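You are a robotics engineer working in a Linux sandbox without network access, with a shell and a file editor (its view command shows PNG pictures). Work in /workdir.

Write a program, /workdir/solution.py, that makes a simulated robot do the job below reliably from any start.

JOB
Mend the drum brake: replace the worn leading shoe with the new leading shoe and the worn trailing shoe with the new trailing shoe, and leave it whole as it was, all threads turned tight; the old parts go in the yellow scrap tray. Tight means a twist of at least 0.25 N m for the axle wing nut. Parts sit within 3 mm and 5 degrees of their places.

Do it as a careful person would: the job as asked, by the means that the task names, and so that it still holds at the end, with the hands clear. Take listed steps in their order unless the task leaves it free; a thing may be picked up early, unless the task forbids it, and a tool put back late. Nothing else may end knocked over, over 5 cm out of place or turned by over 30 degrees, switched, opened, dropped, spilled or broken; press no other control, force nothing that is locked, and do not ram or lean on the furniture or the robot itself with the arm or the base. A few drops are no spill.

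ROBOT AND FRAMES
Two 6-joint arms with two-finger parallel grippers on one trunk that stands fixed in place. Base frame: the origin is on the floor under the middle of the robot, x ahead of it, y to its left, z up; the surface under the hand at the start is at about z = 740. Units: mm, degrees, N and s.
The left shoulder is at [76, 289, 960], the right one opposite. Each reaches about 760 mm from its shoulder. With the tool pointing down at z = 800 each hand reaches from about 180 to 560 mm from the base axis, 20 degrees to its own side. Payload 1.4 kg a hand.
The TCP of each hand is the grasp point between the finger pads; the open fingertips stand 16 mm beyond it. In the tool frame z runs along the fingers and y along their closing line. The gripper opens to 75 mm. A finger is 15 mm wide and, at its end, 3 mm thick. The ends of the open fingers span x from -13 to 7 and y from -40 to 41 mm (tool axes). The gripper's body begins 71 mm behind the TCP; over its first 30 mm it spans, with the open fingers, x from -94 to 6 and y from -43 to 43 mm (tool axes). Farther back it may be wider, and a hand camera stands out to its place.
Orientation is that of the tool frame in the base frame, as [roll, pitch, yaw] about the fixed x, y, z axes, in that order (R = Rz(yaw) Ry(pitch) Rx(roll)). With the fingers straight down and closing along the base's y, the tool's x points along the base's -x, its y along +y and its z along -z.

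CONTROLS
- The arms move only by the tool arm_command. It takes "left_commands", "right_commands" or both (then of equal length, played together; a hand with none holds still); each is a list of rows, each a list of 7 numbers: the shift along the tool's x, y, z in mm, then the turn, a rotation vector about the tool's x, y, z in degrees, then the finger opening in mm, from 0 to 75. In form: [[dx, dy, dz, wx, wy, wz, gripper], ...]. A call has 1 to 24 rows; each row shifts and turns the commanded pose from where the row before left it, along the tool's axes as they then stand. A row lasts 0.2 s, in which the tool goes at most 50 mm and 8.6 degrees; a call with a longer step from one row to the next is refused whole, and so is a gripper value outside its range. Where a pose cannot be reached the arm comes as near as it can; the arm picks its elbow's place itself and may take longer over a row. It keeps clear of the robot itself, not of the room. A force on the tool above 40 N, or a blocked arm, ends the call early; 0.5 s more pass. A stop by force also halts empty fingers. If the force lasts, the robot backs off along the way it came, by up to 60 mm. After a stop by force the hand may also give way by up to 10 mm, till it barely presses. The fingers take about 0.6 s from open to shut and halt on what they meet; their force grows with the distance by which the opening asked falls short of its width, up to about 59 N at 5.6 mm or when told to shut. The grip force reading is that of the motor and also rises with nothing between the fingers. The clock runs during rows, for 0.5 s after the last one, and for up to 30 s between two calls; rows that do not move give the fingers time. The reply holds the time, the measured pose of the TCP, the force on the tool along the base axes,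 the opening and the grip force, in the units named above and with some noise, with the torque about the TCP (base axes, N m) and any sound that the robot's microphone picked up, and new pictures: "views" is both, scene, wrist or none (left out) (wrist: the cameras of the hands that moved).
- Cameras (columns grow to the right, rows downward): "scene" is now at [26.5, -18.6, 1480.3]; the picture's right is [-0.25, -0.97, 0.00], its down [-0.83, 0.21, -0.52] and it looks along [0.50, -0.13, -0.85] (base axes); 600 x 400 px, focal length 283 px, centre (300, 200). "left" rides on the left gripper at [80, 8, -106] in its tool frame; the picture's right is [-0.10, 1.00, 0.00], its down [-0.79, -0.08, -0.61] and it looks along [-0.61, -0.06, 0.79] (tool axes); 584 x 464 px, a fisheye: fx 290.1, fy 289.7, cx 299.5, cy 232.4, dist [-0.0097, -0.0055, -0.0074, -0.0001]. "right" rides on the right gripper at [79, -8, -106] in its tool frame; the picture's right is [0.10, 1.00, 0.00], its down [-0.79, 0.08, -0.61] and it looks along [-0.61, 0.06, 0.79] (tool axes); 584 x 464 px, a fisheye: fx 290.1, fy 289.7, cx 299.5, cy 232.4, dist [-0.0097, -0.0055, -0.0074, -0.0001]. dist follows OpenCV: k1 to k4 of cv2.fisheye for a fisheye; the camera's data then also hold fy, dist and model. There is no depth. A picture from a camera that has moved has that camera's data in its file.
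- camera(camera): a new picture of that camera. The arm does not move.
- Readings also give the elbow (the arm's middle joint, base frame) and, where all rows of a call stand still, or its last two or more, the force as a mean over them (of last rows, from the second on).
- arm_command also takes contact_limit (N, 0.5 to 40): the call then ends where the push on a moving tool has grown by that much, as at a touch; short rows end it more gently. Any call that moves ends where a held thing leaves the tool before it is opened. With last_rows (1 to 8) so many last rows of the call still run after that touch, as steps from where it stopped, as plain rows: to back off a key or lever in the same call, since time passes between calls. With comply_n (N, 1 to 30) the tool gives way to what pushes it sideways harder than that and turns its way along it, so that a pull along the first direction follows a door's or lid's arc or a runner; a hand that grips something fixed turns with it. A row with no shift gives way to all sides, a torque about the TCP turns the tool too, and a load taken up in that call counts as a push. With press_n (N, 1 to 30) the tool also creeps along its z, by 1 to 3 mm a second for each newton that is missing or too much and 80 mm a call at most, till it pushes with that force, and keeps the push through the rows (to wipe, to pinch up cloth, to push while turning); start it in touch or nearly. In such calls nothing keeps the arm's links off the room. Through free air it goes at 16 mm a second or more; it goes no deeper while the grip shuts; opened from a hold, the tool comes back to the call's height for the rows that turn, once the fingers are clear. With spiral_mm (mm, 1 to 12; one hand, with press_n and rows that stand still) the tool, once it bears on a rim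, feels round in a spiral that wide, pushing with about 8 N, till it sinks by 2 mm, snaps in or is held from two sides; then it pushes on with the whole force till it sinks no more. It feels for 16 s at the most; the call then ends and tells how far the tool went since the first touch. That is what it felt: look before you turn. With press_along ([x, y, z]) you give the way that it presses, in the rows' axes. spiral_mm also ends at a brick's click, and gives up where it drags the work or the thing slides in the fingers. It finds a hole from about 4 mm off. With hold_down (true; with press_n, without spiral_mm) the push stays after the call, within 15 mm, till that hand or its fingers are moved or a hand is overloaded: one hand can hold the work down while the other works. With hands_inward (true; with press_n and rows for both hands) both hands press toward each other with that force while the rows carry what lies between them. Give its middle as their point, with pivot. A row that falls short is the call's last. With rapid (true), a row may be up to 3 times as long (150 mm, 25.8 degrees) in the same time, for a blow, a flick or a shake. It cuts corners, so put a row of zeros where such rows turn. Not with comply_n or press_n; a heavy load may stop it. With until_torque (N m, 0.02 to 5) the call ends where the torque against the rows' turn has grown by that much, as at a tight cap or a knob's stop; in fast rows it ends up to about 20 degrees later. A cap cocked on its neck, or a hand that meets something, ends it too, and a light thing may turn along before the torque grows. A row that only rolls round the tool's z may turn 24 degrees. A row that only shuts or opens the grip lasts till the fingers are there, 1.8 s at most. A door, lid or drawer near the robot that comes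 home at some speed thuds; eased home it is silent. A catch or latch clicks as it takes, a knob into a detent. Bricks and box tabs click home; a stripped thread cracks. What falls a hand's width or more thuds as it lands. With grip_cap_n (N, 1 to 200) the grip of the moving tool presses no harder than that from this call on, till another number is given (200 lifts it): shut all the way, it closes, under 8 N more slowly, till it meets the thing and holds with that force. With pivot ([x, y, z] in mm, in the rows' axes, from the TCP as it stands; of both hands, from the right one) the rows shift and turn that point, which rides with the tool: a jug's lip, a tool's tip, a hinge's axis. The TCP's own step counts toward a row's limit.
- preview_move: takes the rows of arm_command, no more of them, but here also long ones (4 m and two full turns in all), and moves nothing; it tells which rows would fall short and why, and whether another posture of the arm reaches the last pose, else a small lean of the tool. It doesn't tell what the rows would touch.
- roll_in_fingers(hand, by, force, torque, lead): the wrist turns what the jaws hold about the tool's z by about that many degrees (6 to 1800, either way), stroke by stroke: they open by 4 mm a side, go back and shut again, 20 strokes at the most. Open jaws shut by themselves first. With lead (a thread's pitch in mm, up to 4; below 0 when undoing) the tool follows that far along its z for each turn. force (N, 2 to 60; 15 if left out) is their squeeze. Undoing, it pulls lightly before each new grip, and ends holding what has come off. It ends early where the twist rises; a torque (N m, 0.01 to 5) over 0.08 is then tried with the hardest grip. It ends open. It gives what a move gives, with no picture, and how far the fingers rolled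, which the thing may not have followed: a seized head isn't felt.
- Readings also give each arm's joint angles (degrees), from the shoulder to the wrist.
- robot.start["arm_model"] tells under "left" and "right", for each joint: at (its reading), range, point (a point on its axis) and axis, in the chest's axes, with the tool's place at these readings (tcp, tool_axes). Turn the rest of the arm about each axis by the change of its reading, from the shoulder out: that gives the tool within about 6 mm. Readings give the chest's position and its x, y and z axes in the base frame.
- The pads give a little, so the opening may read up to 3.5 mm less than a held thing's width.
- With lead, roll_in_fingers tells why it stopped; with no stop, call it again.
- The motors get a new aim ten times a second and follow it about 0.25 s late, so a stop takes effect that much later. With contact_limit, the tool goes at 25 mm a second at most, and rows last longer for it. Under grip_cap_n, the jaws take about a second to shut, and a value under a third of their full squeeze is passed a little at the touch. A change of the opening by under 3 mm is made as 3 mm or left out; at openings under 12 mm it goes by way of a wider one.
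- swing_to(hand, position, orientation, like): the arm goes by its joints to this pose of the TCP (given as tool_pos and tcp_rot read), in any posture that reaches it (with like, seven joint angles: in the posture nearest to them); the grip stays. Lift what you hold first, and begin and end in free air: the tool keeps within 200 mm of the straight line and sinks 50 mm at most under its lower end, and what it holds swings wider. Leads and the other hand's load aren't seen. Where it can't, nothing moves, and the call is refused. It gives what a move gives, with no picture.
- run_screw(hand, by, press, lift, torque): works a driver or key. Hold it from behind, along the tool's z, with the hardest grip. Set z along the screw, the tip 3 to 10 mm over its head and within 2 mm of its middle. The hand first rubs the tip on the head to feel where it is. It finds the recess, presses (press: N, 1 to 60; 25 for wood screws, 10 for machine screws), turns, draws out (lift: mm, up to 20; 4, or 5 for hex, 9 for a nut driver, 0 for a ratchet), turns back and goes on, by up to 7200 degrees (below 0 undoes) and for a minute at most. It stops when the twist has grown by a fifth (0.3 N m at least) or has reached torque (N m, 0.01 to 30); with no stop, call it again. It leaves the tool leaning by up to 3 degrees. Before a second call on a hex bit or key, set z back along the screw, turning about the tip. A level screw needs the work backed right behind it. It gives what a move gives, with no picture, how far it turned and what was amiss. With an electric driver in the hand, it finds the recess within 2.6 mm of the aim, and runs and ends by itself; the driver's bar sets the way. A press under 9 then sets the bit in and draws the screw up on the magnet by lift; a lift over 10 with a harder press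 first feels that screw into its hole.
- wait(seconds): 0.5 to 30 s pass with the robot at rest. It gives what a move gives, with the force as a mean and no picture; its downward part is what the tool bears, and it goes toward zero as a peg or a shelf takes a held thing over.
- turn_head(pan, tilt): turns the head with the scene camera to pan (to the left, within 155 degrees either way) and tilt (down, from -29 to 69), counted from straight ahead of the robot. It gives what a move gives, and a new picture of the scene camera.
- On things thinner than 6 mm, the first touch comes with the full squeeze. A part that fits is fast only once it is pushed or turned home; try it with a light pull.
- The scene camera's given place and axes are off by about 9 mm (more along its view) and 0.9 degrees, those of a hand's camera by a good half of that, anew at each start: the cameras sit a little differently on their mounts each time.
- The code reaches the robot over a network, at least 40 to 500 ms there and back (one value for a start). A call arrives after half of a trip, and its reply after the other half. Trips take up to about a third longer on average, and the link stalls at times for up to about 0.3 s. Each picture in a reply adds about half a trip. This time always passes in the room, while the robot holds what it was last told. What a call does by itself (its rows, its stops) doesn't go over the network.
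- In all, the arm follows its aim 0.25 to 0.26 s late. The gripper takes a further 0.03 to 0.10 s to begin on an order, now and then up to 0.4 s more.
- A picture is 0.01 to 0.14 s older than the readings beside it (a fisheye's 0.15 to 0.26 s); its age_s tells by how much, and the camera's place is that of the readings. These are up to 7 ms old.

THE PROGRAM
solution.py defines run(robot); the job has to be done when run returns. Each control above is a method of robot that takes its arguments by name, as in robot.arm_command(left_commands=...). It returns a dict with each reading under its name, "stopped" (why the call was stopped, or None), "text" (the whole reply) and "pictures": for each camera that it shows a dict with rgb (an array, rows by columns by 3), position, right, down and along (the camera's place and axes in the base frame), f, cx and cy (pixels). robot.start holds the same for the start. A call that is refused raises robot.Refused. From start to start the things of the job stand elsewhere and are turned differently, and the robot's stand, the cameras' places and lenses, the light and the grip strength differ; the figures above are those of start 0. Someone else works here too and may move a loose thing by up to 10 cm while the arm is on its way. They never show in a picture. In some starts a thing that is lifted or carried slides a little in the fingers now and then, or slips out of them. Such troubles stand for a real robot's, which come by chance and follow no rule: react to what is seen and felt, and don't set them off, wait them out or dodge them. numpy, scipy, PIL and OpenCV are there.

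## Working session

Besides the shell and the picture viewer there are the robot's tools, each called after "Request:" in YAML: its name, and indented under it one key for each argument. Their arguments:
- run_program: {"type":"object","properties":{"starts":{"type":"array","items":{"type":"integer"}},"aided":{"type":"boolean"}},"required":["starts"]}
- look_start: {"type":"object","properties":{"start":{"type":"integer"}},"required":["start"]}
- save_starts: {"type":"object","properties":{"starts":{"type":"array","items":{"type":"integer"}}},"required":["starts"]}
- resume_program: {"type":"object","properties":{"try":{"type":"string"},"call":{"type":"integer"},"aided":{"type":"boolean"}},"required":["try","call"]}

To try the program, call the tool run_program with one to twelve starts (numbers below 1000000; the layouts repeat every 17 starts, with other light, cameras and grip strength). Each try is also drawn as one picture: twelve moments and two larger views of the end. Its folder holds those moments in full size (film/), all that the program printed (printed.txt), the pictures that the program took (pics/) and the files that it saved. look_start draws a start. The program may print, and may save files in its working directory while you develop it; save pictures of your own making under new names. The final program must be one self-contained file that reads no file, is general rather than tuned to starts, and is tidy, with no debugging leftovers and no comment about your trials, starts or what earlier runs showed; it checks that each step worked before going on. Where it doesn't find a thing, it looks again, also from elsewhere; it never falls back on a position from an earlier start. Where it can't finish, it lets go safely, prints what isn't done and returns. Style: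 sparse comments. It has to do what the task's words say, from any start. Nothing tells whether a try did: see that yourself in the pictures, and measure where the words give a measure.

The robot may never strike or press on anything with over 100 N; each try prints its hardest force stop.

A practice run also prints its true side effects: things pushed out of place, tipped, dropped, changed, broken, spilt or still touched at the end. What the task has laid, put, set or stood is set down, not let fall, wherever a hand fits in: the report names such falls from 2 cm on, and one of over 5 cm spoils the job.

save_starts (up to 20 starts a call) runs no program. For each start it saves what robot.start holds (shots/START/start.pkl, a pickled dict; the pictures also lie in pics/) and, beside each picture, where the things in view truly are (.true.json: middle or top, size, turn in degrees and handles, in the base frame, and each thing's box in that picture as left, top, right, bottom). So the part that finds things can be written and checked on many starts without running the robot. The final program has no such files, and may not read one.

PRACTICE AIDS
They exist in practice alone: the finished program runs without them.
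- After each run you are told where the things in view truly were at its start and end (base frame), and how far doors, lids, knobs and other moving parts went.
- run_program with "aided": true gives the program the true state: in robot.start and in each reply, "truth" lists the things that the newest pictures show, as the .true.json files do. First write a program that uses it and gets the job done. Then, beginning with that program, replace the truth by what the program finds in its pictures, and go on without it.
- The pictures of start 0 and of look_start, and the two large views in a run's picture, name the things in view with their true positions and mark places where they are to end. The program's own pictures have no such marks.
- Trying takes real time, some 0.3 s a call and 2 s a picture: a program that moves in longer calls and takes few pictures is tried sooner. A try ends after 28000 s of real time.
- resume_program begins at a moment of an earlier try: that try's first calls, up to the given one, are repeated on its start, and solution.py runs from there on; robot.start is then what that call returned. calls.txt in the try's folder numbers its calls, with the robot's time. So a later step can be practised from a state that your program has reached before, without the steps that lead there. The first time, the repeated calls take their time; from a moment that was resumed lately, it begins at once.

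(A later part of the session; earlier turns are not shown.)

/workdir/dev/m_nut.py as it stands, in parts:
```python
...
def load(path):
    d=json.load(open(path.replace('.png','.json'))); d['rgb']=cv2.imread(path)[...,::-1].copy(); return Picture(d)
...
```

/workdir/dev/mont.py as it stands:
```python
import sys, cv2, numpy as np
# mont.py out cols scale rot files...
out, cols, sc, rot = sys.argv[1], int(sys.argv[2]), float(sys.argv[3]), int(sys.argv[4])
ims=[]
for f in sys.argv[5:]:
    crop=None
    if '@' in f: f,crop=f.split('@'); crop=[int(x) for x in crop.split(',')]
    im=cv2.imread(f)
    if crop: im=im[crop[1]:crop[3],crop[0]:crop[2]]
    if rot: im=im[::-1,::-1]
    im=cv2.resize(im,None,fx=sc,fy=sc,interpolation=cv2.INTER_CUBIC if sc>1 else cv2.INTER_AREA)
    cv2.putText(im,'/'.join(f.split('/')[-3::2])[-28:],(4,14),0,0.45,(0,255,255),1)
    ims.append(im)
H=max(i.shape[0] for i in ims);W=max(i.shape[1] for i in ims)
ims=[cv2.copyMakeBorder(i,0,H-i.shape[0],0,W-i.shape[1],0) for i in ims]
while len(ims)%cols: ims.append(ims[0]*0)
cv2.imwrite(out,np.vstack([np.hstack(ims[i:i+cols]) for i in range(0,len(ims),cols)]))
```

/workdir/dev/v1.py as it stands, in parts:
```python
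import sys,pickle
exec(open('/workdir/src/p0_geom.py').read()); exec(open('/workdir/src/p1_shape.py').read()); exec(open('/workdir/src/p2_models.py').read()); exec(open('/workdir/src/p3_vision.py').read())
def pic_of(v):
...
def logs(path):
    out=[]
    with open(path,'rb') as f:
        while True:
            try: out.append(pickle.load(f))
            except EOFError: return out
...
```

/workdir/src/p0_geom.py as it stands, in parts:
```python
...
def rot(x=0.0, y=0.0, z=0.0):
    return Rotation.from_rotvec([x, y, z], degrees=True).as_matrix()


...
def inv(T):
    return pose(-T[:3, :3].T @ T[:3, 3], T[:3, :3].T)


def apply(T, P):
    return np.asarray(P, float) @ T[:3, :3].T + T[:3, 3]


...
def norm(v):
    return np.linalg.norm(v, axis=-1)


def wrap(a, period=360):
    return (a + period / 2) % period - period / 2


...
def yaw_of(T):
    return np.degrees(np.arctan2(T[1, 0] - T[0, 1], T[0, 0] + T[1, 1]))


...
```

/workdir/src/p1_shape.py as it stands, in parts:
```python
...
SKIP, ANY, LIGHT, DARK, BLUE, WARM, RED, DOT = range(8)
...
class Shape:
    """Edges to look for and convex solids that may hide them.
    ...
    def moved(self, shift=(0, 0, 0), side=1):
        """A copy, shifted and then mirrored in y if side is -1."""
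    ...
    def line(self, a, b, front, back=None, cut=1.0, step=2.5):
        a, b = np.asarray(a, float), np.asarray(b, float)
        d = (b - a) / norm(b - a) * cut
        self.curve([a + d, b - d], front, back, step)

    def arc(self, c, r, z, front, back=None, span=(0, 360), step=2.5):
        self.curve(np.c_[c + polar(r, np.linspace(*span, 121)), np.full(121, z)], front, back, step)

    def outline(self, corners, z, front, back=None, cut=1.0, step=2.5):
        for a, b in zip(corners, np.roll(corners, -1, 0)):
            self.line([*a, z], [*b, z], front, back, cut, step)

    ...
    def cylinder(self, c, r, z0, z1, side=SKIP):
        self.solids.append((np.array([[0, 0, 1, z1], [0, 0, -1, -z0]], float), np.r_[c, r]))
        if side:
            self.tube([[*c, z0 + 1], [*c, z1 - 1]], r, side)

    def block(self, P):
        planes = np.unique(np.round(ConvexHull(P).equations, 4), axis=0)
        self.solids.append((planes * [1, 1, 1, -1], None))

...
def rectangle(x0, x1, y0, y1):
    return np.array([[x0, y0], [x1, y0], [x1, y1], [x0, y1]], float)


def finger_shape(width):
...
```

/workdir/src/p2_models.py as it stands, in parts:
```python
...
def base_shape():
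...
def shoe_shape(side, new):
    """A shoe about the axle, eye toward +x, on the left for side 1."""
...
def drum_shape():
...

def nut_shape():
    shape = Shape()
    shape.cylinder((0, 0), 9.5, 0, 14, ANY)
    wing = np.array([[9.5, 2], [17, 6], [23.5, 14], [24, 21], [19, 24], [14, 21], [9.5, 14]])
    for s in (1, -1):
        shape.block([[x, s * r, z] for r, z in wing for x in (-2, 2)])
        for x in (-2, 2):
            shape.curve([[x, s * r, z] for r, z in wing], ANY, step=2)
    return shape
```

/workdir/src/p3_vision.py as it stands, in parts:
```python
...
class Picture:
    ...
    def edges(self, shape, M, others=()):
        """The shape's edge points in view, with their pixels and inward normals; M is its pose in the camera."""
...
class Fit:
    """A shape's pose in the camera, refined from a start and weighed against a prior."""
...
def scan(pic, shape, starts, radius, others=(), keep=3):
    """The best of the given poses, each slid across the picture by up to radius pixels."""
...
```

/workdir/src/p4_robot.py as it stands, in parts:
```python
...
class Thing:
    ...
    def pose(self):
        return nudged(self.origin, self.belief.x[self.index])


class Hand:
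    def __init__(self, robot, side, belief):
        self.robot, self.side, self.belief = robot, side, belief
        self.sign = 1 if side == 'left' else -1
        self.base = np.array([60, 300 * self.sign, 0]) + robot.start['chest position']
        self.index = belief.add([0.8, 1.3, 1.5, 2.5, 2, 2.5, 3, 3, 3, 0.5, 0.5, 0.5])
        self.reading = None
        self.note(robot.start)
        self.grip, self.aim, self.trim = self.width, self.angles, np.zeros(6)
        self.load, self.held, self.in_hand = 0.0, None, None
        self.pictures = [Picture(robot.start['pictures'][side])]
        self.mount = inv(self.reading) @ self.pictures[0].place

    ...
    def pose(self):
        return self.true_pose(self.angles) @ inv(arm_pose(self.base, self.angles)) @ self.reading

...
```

Request:
run_program:
  starts: [0,2,3,5,7,8,11,13,16,25,42,59]
  aided: true

```text
start 0: the program ran to its end; ended at 24 s after 15 calls; force stops 0; side effects: none; picture: runs/021_start0/film.png
truly, at the start (base frame, mm): brake back plate middle [492.0, -31.0, 798.0], turned -92.0 degrees; new leading shoe middle [475.0, 146.0, 758.0], turned -90.0 degrees; new trailing shoe middle [475.0, 228.0, 758.0], turned 90.0 degrees; brake drum middle [492.0, -31.0, 807.0], turned -92.0 degrees; axle wing nut middle [492.0, -31.0, 849.0], turned -92.0 degrees; tray top [490.0, -319.0, 744.0], turned -117.0 degrees; brake parts board middle [545.0, 242.0, 749.0], turned -90.0 degrees; yellow scrap tray middle [490.0, -319.0, 757.0], turned -117.0 degrees
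truly, at the end (base frame, mm): brake back plate middle [492.0, -31.0, 798.0], turned -92.0 degrees; new leading shoe middle [475.0, 146.0, 758.0], turned -90.0 degrees; new trailing shoe middle [475.0, 228.0, 758.0], turned 90.0 degrees; brake drum middle [492.0, -31.0, 807.0], turned -92.0 degrees; axle wing nut middle [492.0, -31.0, 849.0], turned -92.0 degrees; tray top [490.0, -319.0, 744.0], turned -117.0 degrees; yellow scrap tray middle [490.0, -319.0, 757.0], turned -117.0 degrees; brake parts board middle [545.0, 242.0, 749.0], turned -90.0 degrees; drum brake leaflet middle [818.0, -96.0, 873.0], turned -91.0 degrees
cal 0.9194915254237288
cal 0.8728813559322034

start 2: the program ran to its end; ended at 25 s after 15 calls; force stops 0; side effects: none; picture: runs/021_start2/film.png
truly, at the start (base frame, mm): brake back plate middle [530.0, 68.0, 798.0], turned -88.0 degrees; new leading shoe middle [476.0, 261.0, 758.0], turned -91.0 degrees; new trailing shoe middle [478.0, 343.0, 758.0], turned 89.0 degrees; brake drum middle [530.0, 68.0, 807.0], turned -88.0 degrees; axle wing nut middle [530.0, 68.0, 849.0], turned -88.0 degrees; tray top [493.0, -240.0, 744.0], turned -102.0 degrees; yellow scrap tray middle [493.0, -240.0, 757.0], turned -102.0 degrees; brake parts board middle [549.0, 356.0, 749.0], turned -91.0 degrees
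truly, at the end (base frame, mm): brake back plate middle [530.0, 68.0, 798.0], turned -88.0 degrees; new leading shoe middle [476.0, 261.0, 758.0], turned -91.0 degrees; new trailing shoe middle [478.0, 343.0, 758.0], turned 89.0 degrees; brake drum middle [530.0, 68.0, 807.0], turned -88.0 degrees; axle wing nut middle [530.0, 68.0, 849.0], turned -88.0 degrees; tray top [493.0, -240.0, 744.0], turned -102.0 degrees; yellow scrap tray middle [493.0, -240.0, 757.0], turned -102.0 degrees; brake parts board middle [549.0, 356.0, 749.0], turned -91.0 degrees; drum brake leaflet middle [829.0, 74.0, 873.0], turned -90.0 degrees
cal 0.923728813559322
cal 0.9533898305084746

start 3: the program ran to its end; ended at 24 s after 15 calls; force stops 0; side effects: none; picture: runs/021_start3/film.png
truly, at the start (base frame, mm): brake back plate middle [506.0, -80.0, 798.0], turned -91.0 degrees; new leading shoe middle [477.0, 144.0, 758.0], turned -91.0 degrees; new trailing shoe middle [478.0, 227.0, 758.0], turned 89.0 degrees; brake drum middle [506.0, -80.0, 807.0], turned -91.0 degrees; axle wing nut middle [506.0, -80.0, 849.0], turned -91.0 degrees; tray top [436.0, -314.0, 744.0], turned -104.0 degrees; yellow scrap tray middle [436.0, -314.0, 757.0], turned -104.0 degrees; brake parts board middle [549.0, 240.0, 749.0], turned -91.0 degrees
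truly, at the end (base frame, mm): brake back plate middle [506.0, -80.0, 798.0], turned -91.0 degrees; new leading shoe middle [477.0, 144.0, 758.0], turned -91.0 degrees; new trailing shoe middle [478.0, 227.0, 758.0], turned 89.0 degrees; brake drum middle [506.0, -80.0, 807.0], turned -91.0 degrees; axle wing nut middle [506.0, -80.0, 849.0], turned -91.0 degrees; tray top [436.0, -314.0, 744.0], turned -104.0 degrees; yellow scrap tray middle [436.0, -314.0, 757.0], turned -104.0 degrees; brake parts board middle [549.0, 240.0, 749.0], turned -91.0 degrees; drum brake leaflet middle [827.0, -51.0, 873.0], turned -91.0 degrees
cal 0.9491525423728814
cal 0.8813559322033898

start 5: the program ran to its end; ended at 23 s after 15 calls; force stops 0; side effects: none; picture: runs/021_start5/film.png
truly, at the start (base frame, mm): brake back plate middle [492.0, 64.0, 798.0], turned -85.0 degrees; new leading shoe middle [479.0, 266.0, 758.0], turned -90.0 degrees; new trailing shoe middle [479.0, 349.0, 758.0], turned 90.0 degrees; brake drum middle [492.0, 64.0, 807.0], turned -85.0 degrees; axle wing nut middle [492.0, 64.0, 849.0], turned -85.0 degrees; tray top [536.0, -204.0, 744.0], turned -78.0 degrees; yellow scrap tray middle [536.0, -204.0, 757.0], turned -78.0 degrees; brake parts board middle [549.0, 362.0, 749.0], turned -90.0 degrees
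truly, at the end (base frame, mm): brake back plate middle [492.0, 64.0, 798.0], turned -85.0 degrees; new leading shoe middle [479.0, 266.0, 758.0], turned -90.0 degrees; new trailing shoe middle [479.0, 349.0, 758.0], turned 90.0 degrees; brake drum middle [492.0, 64.0, 807.0], turned -85.0 degrees; axle wing nut middle [492.0, 64.0, 849.0], turned -85.0 degrees; tray top [536.0, -204.0, 744.0], turned -78.0 degrees; yellow scrap tray middle [536.0, -204.0, 757.0], turned -78.0 degrees; brake parts board middle [549.0, 362.0, 749.0], turned -90.0 degrees; drum brake leaflet middle [794.0, -55.0, 873.0], turned -80.0 degrees
cal 0.9110169491525424
cal 0.864406779661017

start 7: the program crashed; ended at 0 s after 1 calls; force stops 0; side effects: none; picture: runs/021_start7/film.png
truly, at the start (base frame, mm): brake back plate middle [512.0, -91.0, 798.0], turned -103.0 degrees; new leading shoe middle [482.0, 114.0, 758.0], turned -89.0 degrees; new trailing shoe middle [480.0, 196.0, 758.0], turned 91.0 degrees; brake drum middle [512.0, -91.0, 807.0], turned -103.0 degrees; axle wing nut middle [512.0, -91.0, 849.0], turned -103.0 degrees; tray top [487.0, -315.0, 744.0], turned -91.0 degrees; yellow scrap tray middle [487.0, -315.0, 757.0], turned -91.0 degrees; brake parts board middle [550.0, 211.0, 749.0], turned -89.0 degrees
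truly, at the end (base frame, mm): brake back plate middle [512.0, -91.0, 798.0], turned -103.0 degrees; new leading shoe middle [482.0, 114.0, 758.0], turned -89.0 degrees; new trailing shoe middle [480.0, 196.0, 758.0], turned 91.0 degrees; brake drum middle [512.0, -91.0, 807.0], turned -103.0 degrees; axle wing nut middle [512.0, -91.0, 849.0], turned -103.0 degrees; tray top [487.0, -315.0, 744.0], turned -91.0 degrees; yellow scrap tray middle [487.0, -315.0, 757.0], turned -91.0 degrees; brake parts board middle [550.0, 211.0, 749.0], turned -89.0 degrees
Traceback (most recent call last):
  File "solution.py", line 864, in run
    H.go(tool([300, H.sign * 420, 1000], H.sign * 10))
    ~~~~^^^^^^^^^^^^^^^^^^^^^^^^^^^^^^^^^^^^^^^^^^^^^^
  File "solution.py", line 652, in go
    stopped = self.follow(path, **options)
  File "solution.py", line 649, in follow
    return self.drive([*(aims + lead), *quiver], **options)
           ~~~~~~~~~~^^^^^^^^^^^^^^^^^^^^^^^^^^^^^^^^^^^^^^
  File "solution.py", line 635, in drive
    if self.note(self.robot.arm_command(**{self.side + '_commands': rows[i:i + 24]}, **options))['stopped']:
                 ~~~~~~~~~~~~~~~~~~~~~~^^^^^^^^^^^^^^^^^^^^^^^^^^^^^^^^^^^^^^^^^^^^^^^^^^^^^^^^
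  File "solution.py", line 799, in call
    rep = f(**kw)
Refused: 75.1 is not a number from 0 to 75

start 8: the program ran to its end; ended at 23 s after 15 calls; force stops 0; side effects: none; picture: runs/021_start8/film.png
truly, at the start (base frame, mm): brake back plate middle [485.0, 77.0, 798.0], turned -90.0 degrees; new leading shoe middle [381.0, 373.0, 755.0], turned -4.0 degrees; new trailing shoe middle [475.0, 328.0, 758.0], turned 90.0 degrees; brake drum middle [485.0, 77.0, 807.0], turned -90.0 degrees; axle wing nut middle [485.0, 77.0, 849.0], turned -90.0 degrees; tray top [435.0, -164.0, 744.0], turned -107.0 degrees; yellow scrap tray middle [435.0, -164.0, 757.0], turned -107.0 degrees; brake parts board middle [545.0, 342.0, 749.0], turned -90.0 degrees
truly, at the end (base frame, mm): brake back plate middle [485.0, 77.0, 798.0], turned -90.0 degrees; new leading shoe middle [381.0, 373.0, 755.0], turned -4.0 degrees; new trailing shoe middle [475.0, 328.0, 758.0], turned 90.0 degrees; brake drum middle [485.0, 77.0, 807.0], turned -90.0 degrees; axle wing nut middle [485.0, 77.0, 849.0], turned -90.0 degrees; tray top [435.0, -164.0, 744.0], turned -107.0 degrees; yellow scrap tray middle [435.0, -164.0, 757.0], turned -107.0 degrees; brake parts board middle [545.0, 342.0, 749.0], turned -90.0 degrees; drum brake leaflet middle [825.0, 62.0, 873.0], turned -92.0 degrees
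cal 0.9661016949152542
cal 0.9194915254237288

start 11: the program ran to its end; ended at 22 s after 15 calls; force stops 0; side effects: none; picture: runs/021_start11/film.png
truly, at the start (base frame, mm): brake back plate middle [520.0, 93.0, 798.0], turned -84.0 degrees; new leading shoe middle [475.0, 296.0, 758.0], turned -90.0 degrees; new trailing shoe middle [475.0, 378.0, 758.0], turned 90.0 degrees; brake drum middle [520.0, 93.0, 807.0], turned -84.0 degrees; axle wing nut middle [520.0, 93.0, 849.0], turned -84.0 degrees; tray top [525.0, -167.0, 744.0], turned -52.0 degrees; brake parts board middle [545.0, 392.0, 749.0], turned -90.0 degrees; yellow scrap tray middle [525.0, -167.0, 757.0], turned -52.0 degrees
truly, at the end (base frame, mm): brake back plate middle [520.0, 93.0, 798.0], turned -84.0 degrees; new leading shoe middle [475.0, 296.0, 758.0], turned -90.0 degrees; new trailing shoe middle [475.0, 378.0, 758.0], turned 90.0 degrees; brake drum middle [520.0, 93.0, 807.0], turned -84.0 degrees; axle wing nut middle [520.0, 93.0, 849.0], turned -84.0 degrees; tray top [525.0, -167.0, 744.0], turned -52.0 degrees; yellow scrap tray middle [525.0, -167.0, 757.0], turned -52.0 degrees; brake parts board middle [545.0, 392.0, 749.0], turned -90.0 degrees; drum brake leaflet middle [823.0, 146.0, 873.0], turned -90.0 degrees
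  call 2 arm_command {'stopped': 'stopped in row 14 (right hand): the arm was blocked (forearm on something outside); the commanded pose is now the measured one', 'the right forearm leant on something, up to 15 N': '', 'stopped in row 14 (right hand)': 'the arm was blocked (forearm on something outside); the commanded pose is now the measured one'}
cal 0.7966101694915254
cal 0.9364406779661016

start 13: the program ran to its end; ended at 30 s after 15 calls; force stops 0; side effects: none; picture: runs/021_start13/film.png
truly, at the start (base frame, mm): brake back plate middle [512.0, 18.0, 798.0], turned -95.0 degrees; new leading shoe middle [475.0, 196.0, 758.0], turned -90.0 degrees; new trailing shoe middle [475.0, 278.0, 758.0], turned 90.0 degrees; brake drum middle [512.0, 18.0, 807.0], turned -95.0 degrees; axle wing nut middle [512.0, 18.0, 849.0], turned -95.0 degrees; tray top [467.0, -282.0, 744.0], turned -59.0 degrees; yellow scrap tray middle [467.0, -282.0, 757.0], turned -59.0 degrees; brake parts board middle [545.0, 292.0, 749.0], turned -90.0 degrees
truly, at the end (base frame, mm): brake back plate middle [512.0, 18.0, 798.0], turned -95.0 degrees; new leading shoe middle [475.0, 196.0, 758.0], turned -90.0 degrees; new trailing shoe middle [475.0, 278.0, 758.0], turned 90.0 degrees; brake drum middle [512.0, 18.0, 807.0], turned -95.0 degrees; axle wing nut middle [512.0, 18.0, 849.0], turned -95.0 degrees; tray top [467.0, -282.0, 744.0], turned -59.0 degrees; yellow scrap tray middle [467.0, -282.0, 757.0], turned -59.0 degrees; brake parts board middle [545.0, 292.0, 749.0], turned -90.0 degrees; drum brake leaflet middle [815.0, 39.0, 873.0], turned -92.0 degrees
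cal 0.9491525423728814
cal 0.8813559322033898

start 16: the program ran to its end; ended at 23 s after 15 calls; force stops 0; side effects: none; picture: runs/021_start16/film.png
truly, at the start (base frame, mm): brake back plate middle [524.0, 70.0, 798.0], turned -86.0 degrees; new leading shoe middle [474.0, 246.0, 758.0], turned -90.0 degrees; new trailing shoe middle [474.0, 328.0, 758.0], turned 90.0 degrees; brake drum middle [524.0, 70.0, 807.0], turned -86.0 degrees; axle wing nut middle [524.0, 70.0, 849.0], turned -86.0 degrees; tray top [487.0, -157.0, 744.0], turned -101.0 degrees; yellow scrap tray middle [487.0, -157.0, 757.0], turned -101.0 degrees; brake parts board middle [545.0, 342.0, 749.0], turned -90.0 degrees
truly, at the end (base frame, mm): brake back plate middle [524.0, 70.0, 798.0], turned -86.0 degrees; new leading shoe middle [474.0, 246.0, 758.0], turned -90.0 degrees; new trailing shoe middle [474.0, 328.0, 758.0], turned 90.0 degrees; brake drum middle [524.0, 70.0, 807.0], turned -86.0 degrees; axle wing nut middle [524.0, 70.0, 849.0], turned -86.0 degrees; tray top [487.0, -157.0, 744.0], turned -101.0 degrees; yellow scrap tray middle [487.0, -157.0, 757.0], turned -101.0 degrees; brake parts board middle [545.0, 342.0, 749.0], turned -90.0 degrees; drum brake leaflet middle [819.0, 93.0, 873.0], turned -90.0 degrees
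cal 0.9194915254237288
cal 0.9110169491525424

start 25: the program ran to its end; ended at 24 s after 15 calls; force stops 0; side effects: none; picture: runs/021_start25/film.png
truly, at the start (base frame, mm): brake back plate middle [485.0, 77.0, 798.0], turned -90.0 degrees; new leading shoe middle [380.0, 373.0, 755.0], turned -4.0 degrees; new trailing shoe middle [474.0, 328.0, 758.0], turned 90.0 degrees; brake drum middle [485.0, 77.0, 807.0], turned -90.0 degrees; axle wing nut middle [485.0, 77.0, 849.0], turned -90.0 degrees; tray top [435.0, -164.0, 744.0], turned -107.0 degrees; yellow scrap tray middle [435.0, -164.0, 757.0], turned -107.0 degrees; brake parts board middle [545.0, 342.0, 749.0], turned -90.0 degrees
truly, at the end (base frame, mm): brake back plate middle [485.0, 77.0, 798.0], turned -90.0 degrees; new leading shoe middle [380.0, 373.0, 755.0], turned -4.0 degrees; new trailing shoe middle [474.0, 328.0, 758.0], turned 90.0 degrees; brake drum middle [485.0, 77.0, 807.0], turned -90.0 degrees; axle wing nut middle [485.0, 77.0, 849.0], turned -90.0 degrees; tray top [435.0, -164.0, 744.0], turned -107.0 degrees; yellow scrap tray middle [435.0, -164.0, 757.0], turned -107.0 degrees; brake parts board middle [545.0, 342.0, 749.0], turned -90.0 degrees; drum brake leaflet middle [825.0, 62.0, 873.0], turned -92.0 degrees
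cal 0.9661016949152542
cal 0.9110169491525424

start 42: the program ran to its end; ended at 27 s after 15 calls; force stops 0; side effects: none; picture: runs/021_start42/film.png
truly, at the start (base frame, mm): brake back plate middle [485.0, 77.0, 798.0], turned -90.0 degrees; new leading shoe middle [381.0, 373.0, 755.0], turned -4.0 degrees; new trailing shoe middle [475.0, 328.0, 758.0], turned 90.0 degrees; brake drum middle [485.0, 77.0, 807.0], turned -90.0 degrees; axle wing nut middle [485.0, 77.0, 849.0], turned -90.0 degrees; tray top [435.0, -164.0, 744.0], turned -107.0 degrees; yellow scrap tray middle [435.0, -164.0, 757.0], turned -107.0 degrees; brake parts board middle [545.0, 342.0, 749.0], turned -90.0 degrees
truly, at the end (base frame, mm): brake back plate middle [485.0, 77.0, 798.0], turned -90.0 degrees; new leading shoe middle [381.0, 373.0, 755.0], turned -4.0 degrees; new trailing shoe middle [475.0, 328.0, 758.0], turned 90.0 degrees; brake drum middle [485.0, 77.0, 807.0], turned -90.0 degrees; axle wing nut middle [485.0, 77.0, 849.0], turned -90.0 degrees; tray top [435.0, -164.0, 744.0], turned -107.0 degrees; yellow scrap tray middle [435.0, -164.0, 757.0], turned -107.0 degrees; brake parts board middle [545.0, 342.0, 749.0], turned -90.0 degrees; drum brake leaflet middle [825.0, 62.0, 873.0], turned -92.0 degrees
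cal 0.940677966101695
cal 0.8898305084745762

start 59: the program crashed; ended at 0 s after 1 calls; force stops 0; side effects: none; picture: runs/021_start59/film.png
truly, at the start (base frame, mm): brake back plate middle [485.0, 77.0, 798.0], turned -90.0 degrees; new leading shoe middle [381.0, 373.0, 755.0], turned -4.0 degrees; new trailing shoe middle [475.0, 328.0, 758.0], turned 90.0 degrees; brake drum middle [485.0, 77.0, 807.0], turned -90.0 degrees; axle wing nut middle [485.0, 77.0, 849.0], turned -90.0 degrees; tray top [435.0, -164.0, 744.0], turned -107.0 degrees; yellow scrap tray middle [435.0, -164.0, 757.0], turned -107.0 degrees; brake parts board middle [545.0, 342.0, 749.0], turned -90.0 degrees
truly, at the end (base frame, mm): brake back plate middle [485.0, 77.0, 798.0], turned -90.0 degrees; new leading shoe middle [381.0, 373.0, 755.0], turned -4.0 degrees; new trailing shoe middle [475.0, 328.0, 758.0], turned 90.0 degrees; brake drum middle [485.0, 77.0, 807.0], turned -90.0 degrees; axle wing nut middle [485.0, 77.0, 849.0], turned -90.0 degrees; tray top [435.0, -164.0, 744.0], turned -107.0 degrees; yellow scrap tray middle [435.0, -164.0, 757.0], turned -107.0 degrees; brake parts board middle [545.0, 342.0, 749.0], turned -90.0 degrees
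Traceback (most recent call last):
  File "solution.py", line 864, in run
    H.go(tool([300, H.sign * 420, 1000], H.sign * 10))
    ~~~~^^^^^^^^^^^^^^^^^^^^^^^^^^^^^^^^^^^^^^^^^^^^^^
  File "solution.py", line 652, in go
    stopped = self.follow(path, **options)
  File "solution.py", line 649, in follow
    return self.drive([*(aims + lead), *quiver], **options)
           ~~~~~~~~~~^^^^^^^^^^^^^^^^^^^^^^^^^^^^^^^^^^^^^^
  File "solution.py", line 635, in drive
    if self.note(self.robot.arm_command(**{self.side + '_commands': rows[i:i + 24]}, **options))['stopped']:
                 ~~~~~~~~~~~~~~~~~~~~~~^^^^^^^^^^^^^^^^^^^^^^^^^^^^^^^^^^^^^^^^^^^^^^^^^^^^^^^^
  File "solution.py", line 799, in call
    rep = f(**kw)
Refused: 75.1 is not a number from 0 to 75
```

```bash
cd /workdir; python3 dev/mont.py /tmp/a.png 3 0.9 0 runs/021_start{11,0,2,3,5,8,13,16,25}/pics/*scene.png; python3 - <<'E'
exec(open('/workdir/dev/v1.py').read())
for l in logs('runs/021_start11/log.pkl')[:3]:
    r=l[3]; print(l[0],l[1],r.get('right_tool_pos'),r.get('right_elbow'),r.get('right_joint angles'))
E
ls runs/021_start11/pics runs/021_start11/film
```

```text
1 arm_command [271.2, -41.4, 989.8] [138.0, -221.1, 1208.1] [45.5, 20.2, 0.0, 78.5, 81.1, 90.2, 45.5]
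2 arm_command [288.8, -377.2, 1006.8] [104.1, -314.0, 1222.9] [-18.2, 5.6, 0.0, 93.1, 84.3, 87.2, -12.9]
3 turn_head [288.9, -377.4, 1006.7] [104.1, -314.0, 1222.9] [-18.2, 5.6, 0.0, 93.1, 84.2, 87.2, -12.9]
runs/021_start11/film:
00_0s.png
01_0s.png
02_6s.png
03_6s.png
04_7s.png
05_7s.png
06_13s.png
07_13s.png
08_19s.png
09_19s.png
10_22s.png
11_22s.png

runs/021_start11/pics:
000_left.json
000_left.png
000_right.json
000_right.png
000_scene.json
000_scene.png
004_scene.json
004_scene.png
007_left.json
007_left.png
011_left.json
011_left.png
015_right.json
015_right.png
018_right.json
018_right.png
```

View /workdir/runs/021_start11/film.png

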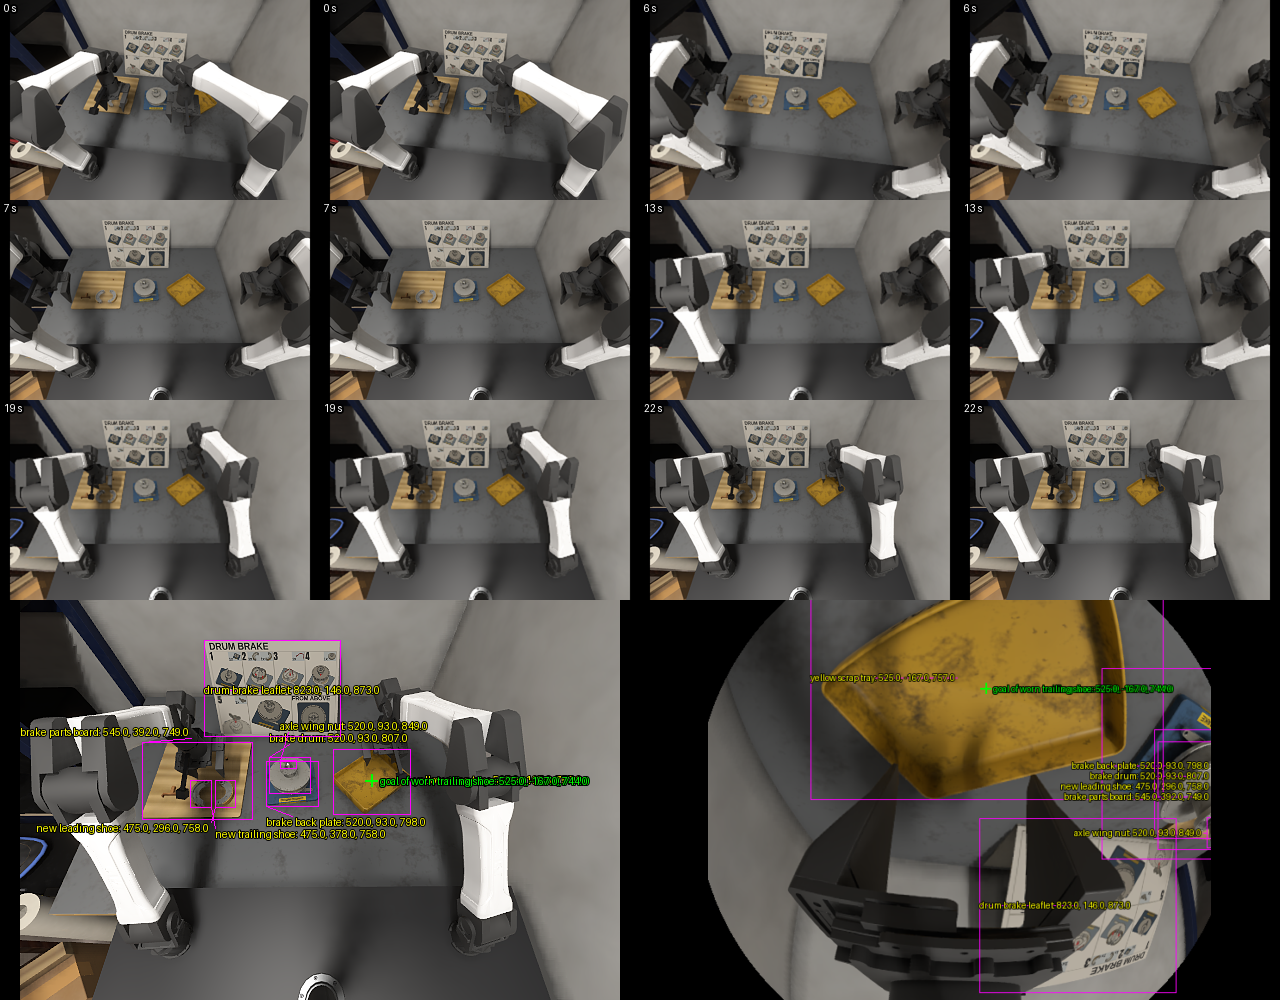

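```bash
cd /workdir; python3 - <<'E'
s=open('src/p2_models.py').read()
i=s.index('def nut_shape')
s=s[:i]+'''def nut_shape():
    shape = Shape()
    shape.cylinder((0, 0), 9.6, 0, 13.8, ANY)
    shape.arc((0, 0), 9.6, 13.8, ANY, step=2)
    wing = np.array([[9.5, 3.3], [12.8, 4.3], [23.2, 14.1], [24, 21.6], [19.7, 24.3], [13.2, 21.1], [9.3, 15.6]])
    for s in (1, -1):
        shape.block([[s * r, y, z] for r, z in wing for y in (-2.2, 2.2)])
        for y in (-2.2, 2.2):
            for a, b in zip(wing, wing[1:]):
                shape.line([s * a[0], y, a[1]], [s * b[0], y, b[1]], ANY, cut=0.6, step=1.5)
        for r, z in wing[2:5]:
            shape.line([s * r, -2.2, z], [s * r, 2.2, z], ANY, cut=0.6, step=1.3)
    return shape


def box_shape(length, width, height):
    shape, corners = Shape(), rectangle(-length / 2, length / 2, -width / 2, width / 2)
    shape.outline(corners, height, SKIP, WARM, cut=12, step=5)
    shape.outline(corners, 1, WARM, SKIP, cut=12, step=5)
    return shape


'''
open('src/p2_models.py','w').write(s)
s=open('src/p4_robot.py').read()
s=s.replace("self.grip, self.aim, self.trim = self.width,","self.grip, self.aim, self.trim = 75, ").replace("75,  self","75, self")
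open('src/p4_robot.py','w').write(s)
E
cat > dev/f1.py <<'E'
exec(open('/workdir/dev/v1.py').read())
import time,glob
def pic2(v):
    c=v['cam']; d=dict(rgb=v['rgb'],position=c[:3,3],right=c[:3,0],down=c[:3,1],along=c[:3,2],f=v['f'][0],fy=v['f'][1],cx=v['c'][0],cy=v['c'][1])
    if v['dist'] is not None: d['dist']=v['dist'][:-1][::-1]
    return Picture(d)
runs={f.split('_start')[1].split('/')[0]:pickle.load(open(f,'rb')) for f in sorted(glob.glob('/workdir/runs/021_*/survey.pkl'))}
whole=Shape(base_shape(),drum_shape().moved([0,0,37]))
tray,board=box_shape(160,200,35),box_shape(300,300,9)
def search(pic,shape,z,region,turns,radius=40,others=(),keep=6,sig=(30,30,8,2,2,10)):
    eye=inv(pic.place)
    step=1.5*radius*norm(pic.place[:3,3]-[*np.mean(region,1),z])/pic.f[0]*.8
    grid=[np.linspace(a,b,2*int(np.ceil((b-a)/step))+1)[1::2] for a,b in region]
    starts=[eye@pose([x,y,z],rot(z=a)) for x in grid[0] for y in grid[1] for a in turns]
    out=[]
    for M in scan(pic,shape,starts,radius,others,keep):
        T=pic.place@M; c=pic.place[:3,3]
        M=eye@pose(c+(T[:3,3]-c)*(z-c[2])/(T[2,3]-c[2]),rot(z=yaw_of(T)))
        out.append(Fit([pic],shape,M,M,np.diag(np.square(sig)),others))
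    return sorted(out,key=lambda f:-f.support),len(starts)
if __name__=='__main__':
  for k,(V,truth) in runs.items():
    pic=pic2(V['scene'])
    for name,sh,turns in(('brake back plate',whole,range(0,360,15)),('yellow scrap tray',tray,range(0,180,10)),('brake parts board',board,range(0,90,10))):
        t=time.time(); fs,n=search(pic,sh,740,((250,700),(-450,500)),turns)
        tr=truth[name]; 
        print(k,name[-5:],n,'%.1fs'%(time.time()-t),[('%.2f'%f.support,np.round((pic.place@f.pose)[:3,3]-[*tr['centre'][:2],740]).astype(int).tolist(),int(wrap(yaw_of(pic.place@f.pose)-tr['yaw']-90))) for f in fs[:5]])
E
python3 dev/f1.py
```

```text
0 plate 672 2.7s [('0.85', [2, -3, -11], 0), ('0.85', [2, -3, -11], 0), ('0.85', [2, -3, -11], 0), ('0.84', [2, -3, -11], 0), ('0.81', [1, -3, -10], -179)]
0  tray 504 0.7s [('1.00', [11, -10, -23], 179), ('1.00', [11, -10, -23], 179), ('1.00', [11, -10, -23], 179), ('1.00', [11, -10, -23], 179), ('1.00', [11, -10, -23], 179)]
0 board 252 0.6s [('1.00', [-6, -7, 0], 0), ('1.00', [-6, -7, 0], 0), ('1.00', [-6, -7, 0], 0), ('1.00', [-7, -7, 0], 0), ('1.00', [-7, -7, 0], 89)]
11 plate 504 2.1s [('0.87', [5, 4, -14], 1), ('0.86', [5, 4, -14], 1), ('0.86', [5, 4, -14], 1), ('0.86', [5, 4, -14], 1), ('0.85', [4, 4, -13], -178)]
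11  tray 378 0.6s [('1.00', [16, 0, -27], 0), ('1.00', [16, 0, -27], 0), ('1.00', [16, 0, -27], 0), ('1.00', [15, 0, -26], 0), ('1.00', [16, 0, -27], 0)]
11 board 189 0.5s [('1.00', [-3, 0, -4], 0), ('1.00', [-3, 0, -4], 0), ('1.00', [-3, 0, -4], 0), ('1.00', [-3, 0, -4], 0), ('1.00', [-3, 0, -4], 90)]
13 plate 504 2.2s [('0.88', [-1, 9, 9], 0), ('0.88', [-1, 9, 9], 0), ('0.87', [-1, 9, 10], -179), ('0.87', [-1, 9, 10], 179), ('0.87', [-1, 9, 10], -179)]
13  tray 378 0.6s [('1.00', [9, 0, -8], 0), ('1.00', [9, 0, -8], 0), ('1.00', [9, 0, -8], 0), ('1.00', [9, 0, -8], 0), ('1.00', [9, 0, -8], 0)]
13 board 189 0.5s [('1.00', [-9, 5, 23], 0), ('1.00', [-9, 5, 23], 0), ('1.00', [-9, 5, 23], 0), ('1.00', [-9, 5, 23], 89), ('0.97', [-6, 8, 14], 0)]
16 plate 504 2.3s [('0.85', [13, 16, 19], 0), ('0.85', [13, 16, 19], 0), ('0.85', [13, 16, 19], 0), ('0.85', [13, 16, 19], 0), ('0.83', [12, 16, 20], 179)]
16  tray 378 0.7s [('1.00', [22, 11, 3], 179), ('1.00', [22, 11, 3], 179), ('1.00', [22, 11, 3], 179), ('1.00', [22, 11, 3], 179), ('1.00', [22, 11, 3], 179)]
16 board 189 0.6s [('1.00', [4, 12, 36], 0), ('1.00', [4, 12, 36], 0), ('1.00', [4, 12, 36], 0), ('1.00', [4, 12, 36], 0), ('1.00', [4, 12, 36], 89)]
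2 plate 672 2.8s [('0.86', [-1, 3, 10], 0), ('0.86', [-1, 3, 10], 0), ('0.86', [-1, 3, 10], 0), ('0.86', [-1, 3, 10], 0), ('0.83', [-1, 3, 11], -179)]
2  tray 504 0.8s [('0.99', [5, 0, -3], 179), ('0.98', [4, 0, -3], 179), ('0.98', [5, 0, -3], 179), ('0.98', [5, 0, -3], 179), ('0.98', [4, 0, -2], 179)]
2 board 252 0.7s [('1.00', [-7, -1, 23], 0), ('1.00', [-7, -1, 23], 0), ('1.00', [-7, -1, 23], 89), ('1.00', [-7, -1, 23], 0), ('1.00', [-7, -1, 23], 0)]
25 plate 432 2.3s [('0.81', [-11, -2, -12], 0), ('0.81', [-11, -2, -12], 0), ('0.80', [-11, -2, -12], 0), ('0.80', [-11, -2, -12], -179), ('0.80', [-11, -2, -11], -179)]
25  tray 324 0.7s [('1.00', [-1, -6, -26], -179), ('1.00', [-1, -6, -26], -179), ('1.00', [-1, -6, -26], -179), ('1.00', [-1, -6, -26], -179), ('1.00', [-2, -6, -26], -179)]
25 board 162 0.5s [('0.93', [-18, -7, -3], 0), ('0.93', [-18, -7, -3], 0), ('0.93', [-18, -7, -3], 0), ('0.93', [-18, -7, -3], 0), ('0.93', [-18, -7, -3], 90)]
3 plate 504 2.2s [('0.83', [15, -4, -12], 0), ('0.83', [15, -4, -12], 0), ('0.83', [15, -4, -12], 0), ('0.83', [15, -4, -12], 0), ('0.81', [15, -4, -12], 179)]
3  tray 378 0.6s [('1.00', [21, -8, -23], 178), ('1.00', [21, -8, -24], 178), ('1.00', [21, -8, -24], 178), ('1.00', [21, -8, -24], 178), ('1.00', [21, -8, -23], 178)]
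3 board 189 0.5s [('1.00', [9, -8, 0], 0), ('1.00', [9, -8, 0], 0), ('1.00', [9, -8, 0], 0), ('1.00', [9, -8, 0], 89), ('1.00', [9, -8, 0], 0)]
42 plate 504 2.3s [('0.85', [-2, -13, 3], 0), ('0.85', [-2, -13, 3], 0), ('0.80', [-2, -13, 4], -179), ('0.80', [-2, -13, 4], -179), ('0.80', [-2, -13, 4], -179)]
42  tray 378 0.6s [('1.00', [6, -18, -11], 179), ('1.00', [6, -18, -11], 179), ('1.00', [6, -18, -11], 179), ('1.00', [6, -18, -11], 179), ('1.00', [6, -18, -11], 179)]
42 board 189 0.6s [('0.93', [-7, -18, 13], 0), ('0.93', [-7, -18, 13], 0), ('0.93', [-7, -18, 13], 0), ('0.93', [-7, -18, 13], 0), ('0.93', [-7, -18, 13], 0)]
5 plate 504 2.4s [('0.86', [-5, -5, -9], -1), ('0.85', [-5, -5, -9], -1), ('0.85', [-5, -5, -9], -1), ('0.82', [-5, -5, -8], 178), ('0.81', [-5, -5, -8], 178)]
5  tray 378 0.7s [('1.00', [-1, -11, -25], -2), ('1.00', [-1, -11, -26], -2), ('1.00', [-1, -11, -26], -2), ('1.00', [-1, -11, -26], -2), ('1.00', [-1, -11, -26], -2)]
5 board 189 0.6s [('1.00', [-3, -10, 3], -1), ('1.00', [-3, -10, 3], -1), ('1.00', [-3, -10, 3], -1), ('1.00', [-3, -10, 3], -1), ('1.00', [-3, -10, 3], 88)]
8 plate 504 2.3s [('0.86', [5, 3, -3], 0), ('0.86', [5, 3, -3], 0), ('0.83', [4, 3, -2], 179), ('0.83', [4, 3, -2], 179), ('0.83', [4, 3, -2], 179)]
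8  tray 378 0.6s [('1.00', [12, -1, -20], 179), ('1.00', [12, -1, -20], 179), ('1.00', [12, -1, -20], 179), ('1.00', [12, -1, -20], 179), ('1.00', [12, -1, -20], 179)]
8 board 189 0.6s [('0.93', [2, -2, 8], 0), ('0.93', [3, -1, 8], 0), ('0.93', [2, -2, 8], 0), ('0.93', [3, -1, 8], 0), ('0.93', [3, -1, 8], 89)]
```

```bash
cd /workdir; cat > dev/f2.py <<'E'
__name__='x'
exec(open('/workdir/dev/f1.py').read())
ims=[]
for k,(V,truth) in runs.items():
  for tag in('left','left2'):
    pic=pic2(V[tag]); oth=[(finger_shape(75),inv(V[tag]['mount']))]
    c=np.array(truth['brake parts board']['centre'][:2])
    im=pic.rgb.copy()
    for name,side in(('new leading shoe',-1),('new trailing shoe',1)):
        sh=shoe_shape(side,True)
        t=time.time(); fs,n=search(pic,sh,758,((c[0]-220,c[0]+100),(c[1]-200,c[1]+150)),range(0,360,12),others=oth,keep=12,sig=(10,10,10,5,5,8))
        tr=truth[name]; 
        print(k,tag,name[4:8],n,'%.1fs'%(time.time()-t),[('%.2f'%f.support,f.count,np.round(apply(pic.place@f.pose,[0,26*side,0])-tr['centre']).astype(int).tolist(),int(wrap(yaw_of(pic.place@f.pose)))) for f in fs[:1]+fs[3:4]+fs[-1:]],flush=True)
        P,kind,uv,n=pic.edges(sh,fs[0].pose,oth)
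        for p in uv: im[int(p[1]+.5),int(p[0]+.5)]=(0,255,0) if side>0 else (255,0,0)
    if tag=='left': ims.append(im[::-1,::-1,::-1])
cv2.imwrite('/tmp/a.png',grid(ims[:9],3))
E
python3 dev/f2.py
```

```text
0 left lead 2160 8.6s [('0.74', 201, [-4, 92, -5], 179), ('0.66', 305, [-12, 17, 2], -9), ('0.37', 270, [-18, 22, 1], -25)]
0 left trai 2160 8.8s [('0.93', 216, [-2, 10, -5], -2), ('0.49', 317, [-11, -70, -2], 168), ('0.30', 124, [-47, -32, 3], 97)]
0 left2 lead 3300 13.3s [('0.73', 314, [-1, 6, -6], -1), ('0.45', 309, [-3, 6, -2], -5), ('0.00', 0, [163, -131, 0], -36)]
0 left2 trai 3300 13.0s [('0.45', 306, [-3, -77, -4], 172), ('0.36', 315, [3, -75, 0], -171), ('0.17', 316, [16, -78, -4], -154)]
11 left lead 2430 9.7s [('0.88', 263, [8, 6, -2], 0), ('0.59', 255, [7, 6, -2], 1), ('0.27', 239, [2, 10, -6], -9)]
11 left trai 2430 9.6s [('0.93', 226, [8, 6, 0], 0), ('0.81', 221, [8, 6, -1], 1), ('0.28', 193, [-6, -68, 0], 159)]
11 left2 lead 3300 13.1s [('0.93', 307, [6, 1, 1], 0), ('0.51', 300, [3, 2, 3], -9), ('0.00', 0, [-105, 201, 0], 39)]
11 left2 trai 3300 13.5s [('0.93', 308, [5, 2, 4], 0), ('0.64', 314, [16, 7, -8], -7), ('0.00', 0, [196, 46, 0], -143)]
13 left lead 2160 8.5s [('0.88', 313, [10, 0, 3], -2), ('0.67', 316, [2, 1, 0], -21), ('0.00', 0, [-76, -175, 0], 24)]
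13 left trai 2160 9.0s [('0.93', 249, [16, 0, -2], -3), ('0.68', 317, [10, -84, -1], 173), ('0.32', 316, [11, -78, -2], -179)]
13 left2 lead 3300 14.3s [('0.91', 309, [7, -5, 4], -2), ('0.66', 316, [11, -5, 4], 5), ('0.21', 314, [26, -17, -4], 8)]
13 left2 trai 3300 13.9s [('0.90', 304, [11, -4, 2], -2), ('0.60', 313, [10, -86, 5], -176), ('0.23', 315, [21, -93, 3], -166)]
16 left lead 2430 10.6s [('0.82', 297, [0, -14, 1], 4), ('0.55', 288, [-1, -11, -1], 0), ('0.38', 302, [4, -15, -1], 2)]
16 left trai 2430 10.6s [('0.88', 198, [-6, -14, -4], 3), ('0.65', 268, [-6, -96, 0], 171), ('0.35', 315, [6, -100, -5], -172)]
16 left2 lead 3300 14.3s [('0.55', 310, [-3, -5, -4], 3), ('0.00', 0, [-102, 213, 0], -19), ('0.00', 0, [-76, 217, 0], 77)]
16 left2 trai 3300 14.1s [('0.59', 304, [-12, -8, -3], 0), ('0.00', 0, [-80, 155, 0], -54), ('0.00', 0, [-81, 127, 0], -126)]
2 left lead 2160 9.4s [('0.88', 280, [5, 2, 0], -3), ('0.69', 276, [3, 5, 7], -2), ('0.26', 57, [-54, 5, 0], -152)]
2 left trai 2160 9.1s [('0.89', 234, [9, 2, -1], -4), ('0.55', 280, [4, -78, 3], -179), ('0.32', 279, [3, -82, 4], 166)]
2 left2 lead 3300 13.7s [('0.90', 307, [4, -2, 1], -4), ('0.00', 0, [-92, 237, 0], 122), ('0.00', 0, [-95, 206, 0], 38)]
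2 left2 trai 3300 14.3s [('0.90', 307, [8, -1, 1], -4), ('0.00', 0, [-95, 153, 0], -57), ('0.00', 0, [-88, 140, 0], -105)]
25 left lead 2430 10.6s [('0.79', 145, [76, -47, -4], -172), ('0.76', 133, [72, -48, -3], -165), ('0.33', 64, [29, 60, 1], -35)]
25 left trai 2430 10.4s [('0.91', 175, [-14, -2, -8], -1), ('0.70', 159, [-19, -3, -8], 8), ('0.25', 241, [-8, -45, -10], 63)]
25 left2 lead 3300 13.7s [('0.39', 114, [-11, -262, 4], 16), ('0.00', 0, [-4, 84, 3], -7), ('0.00', 0, [17, 87, 3], 52)]
25 left2 trai 3300 12.3s [('0.51', 305, [-6, 2, -8], -1), ('0.32', 53, [-113, -231, 0], -143), ('0.00', 0, [-93, 131, 0], -175)]
3 left lead 2160 7.7s [('0.92', 312, [7, -9, 2], 1), ('0.73', 228, [2, 73, -2], -170), ('0.27', 312, [23, -21, -7], 17)]
3 left trai 2160 8.0s [('0.92', 243, [5, -9, -3], 1), ('0.73', 317, [6, -92, 3], 178), ('0.39', 316, [3, -98, -2], 165)]
3 left2 lead 3960 14.3s [('0.92', 317, [3, -6, 1], 1), ('0.62', 127, [280, -182, 0], 23), ('0.27', 311, [20, -17, -7], 11)]
3 left2 trai 3960 13.8s [('0.74', 315, [2, -89, 1], 179), ('0.65', 314, [7, -88, 1], -169), ('0.27', 314, [13, -90, 2], -163)]
42 left lead 2430 8.9s [('0.84', 141, [74, -47, -4], -172), ('0.82', 142, [74, -47, -4], -172), ('0.31', 182, [83, -41, -6], -61)]
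42 left trai 2430 8.6s [('0.94', 173, [-15, -2, -7], -2), ('0.59', 162, [-14, -5, -12], 3), ('0.00', 0, [-65, -226, 0], 116)]
42 left2 lead 3630 13.2s [('0.66', 35, [-24, -266, 1], 22), ('0.30', 313, [88, -43, 2], 167), ('0.00', 0, [-18, -277, 3], 60)]
42 left2 trai 3630 13.0s [('0.58', 299, [-14, -1, -3], 7), ('0.40', 30, [-109, -230, -2], -123), ('0.00', 0, [-160, -165, 0], 9)]
5 left lead 2430 8.4s [('0.80', 298, [4, -1, -2], 1), ('0.48', 66, [-58, -1, -5], -156), ('0.21', 77, [-57, 11, -2], -171)]
5 left trai 2430 8.6s [('0.85', 234, [2, -2, -3], 1), ('0.42', 254, [-6, -78, 4], 170), ('0.22', 317, [19, -90, -6], -165)]
5 left2 lead 3300 11.8s [('0.85', 307, [2, -1, -3], 1), ('0.00', 0, [-92, 221, 0], 74), ('0.00', 0, [-88, 211, 0], -115)]
5 left2 trai 3300 13.5s [('0.79', 306, [-1, -2, -2], 1), ('0.00', 0, [-91, 143, 0], -93), ('0.00', 0, [-115, 119, 0], -177)]
8 left lead 2430 10.1s [('0.87', 149, [76, -47, -7], -172), ('0.82', 140, [74, -47, -6], -167), ('0.28', 193, [82, -39, 0], -62)]
8 left trai 2430 10.4s [('0.96', 183, [-13, -2, -12], -2), ('0.81', 159, [-19, -2, -11], 10), ('0.26', 254, [-9, -44, -11], 62)]
8 left2 lead 3300 14.7s [('0.63', 35, [-21, -274, 4], -35), ('0.51', 304, [85, -45, 0], 178), ('0.00', 0, [8, 115, 3], 137)]
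8 left2 trai 3300 15.3s [('0.70', 305, [-13, -1, -1], 1), ('0.42', 43, [-120, -224, -1], -169), ('0.00', 0, [-86, 164, 0], -31)]
```

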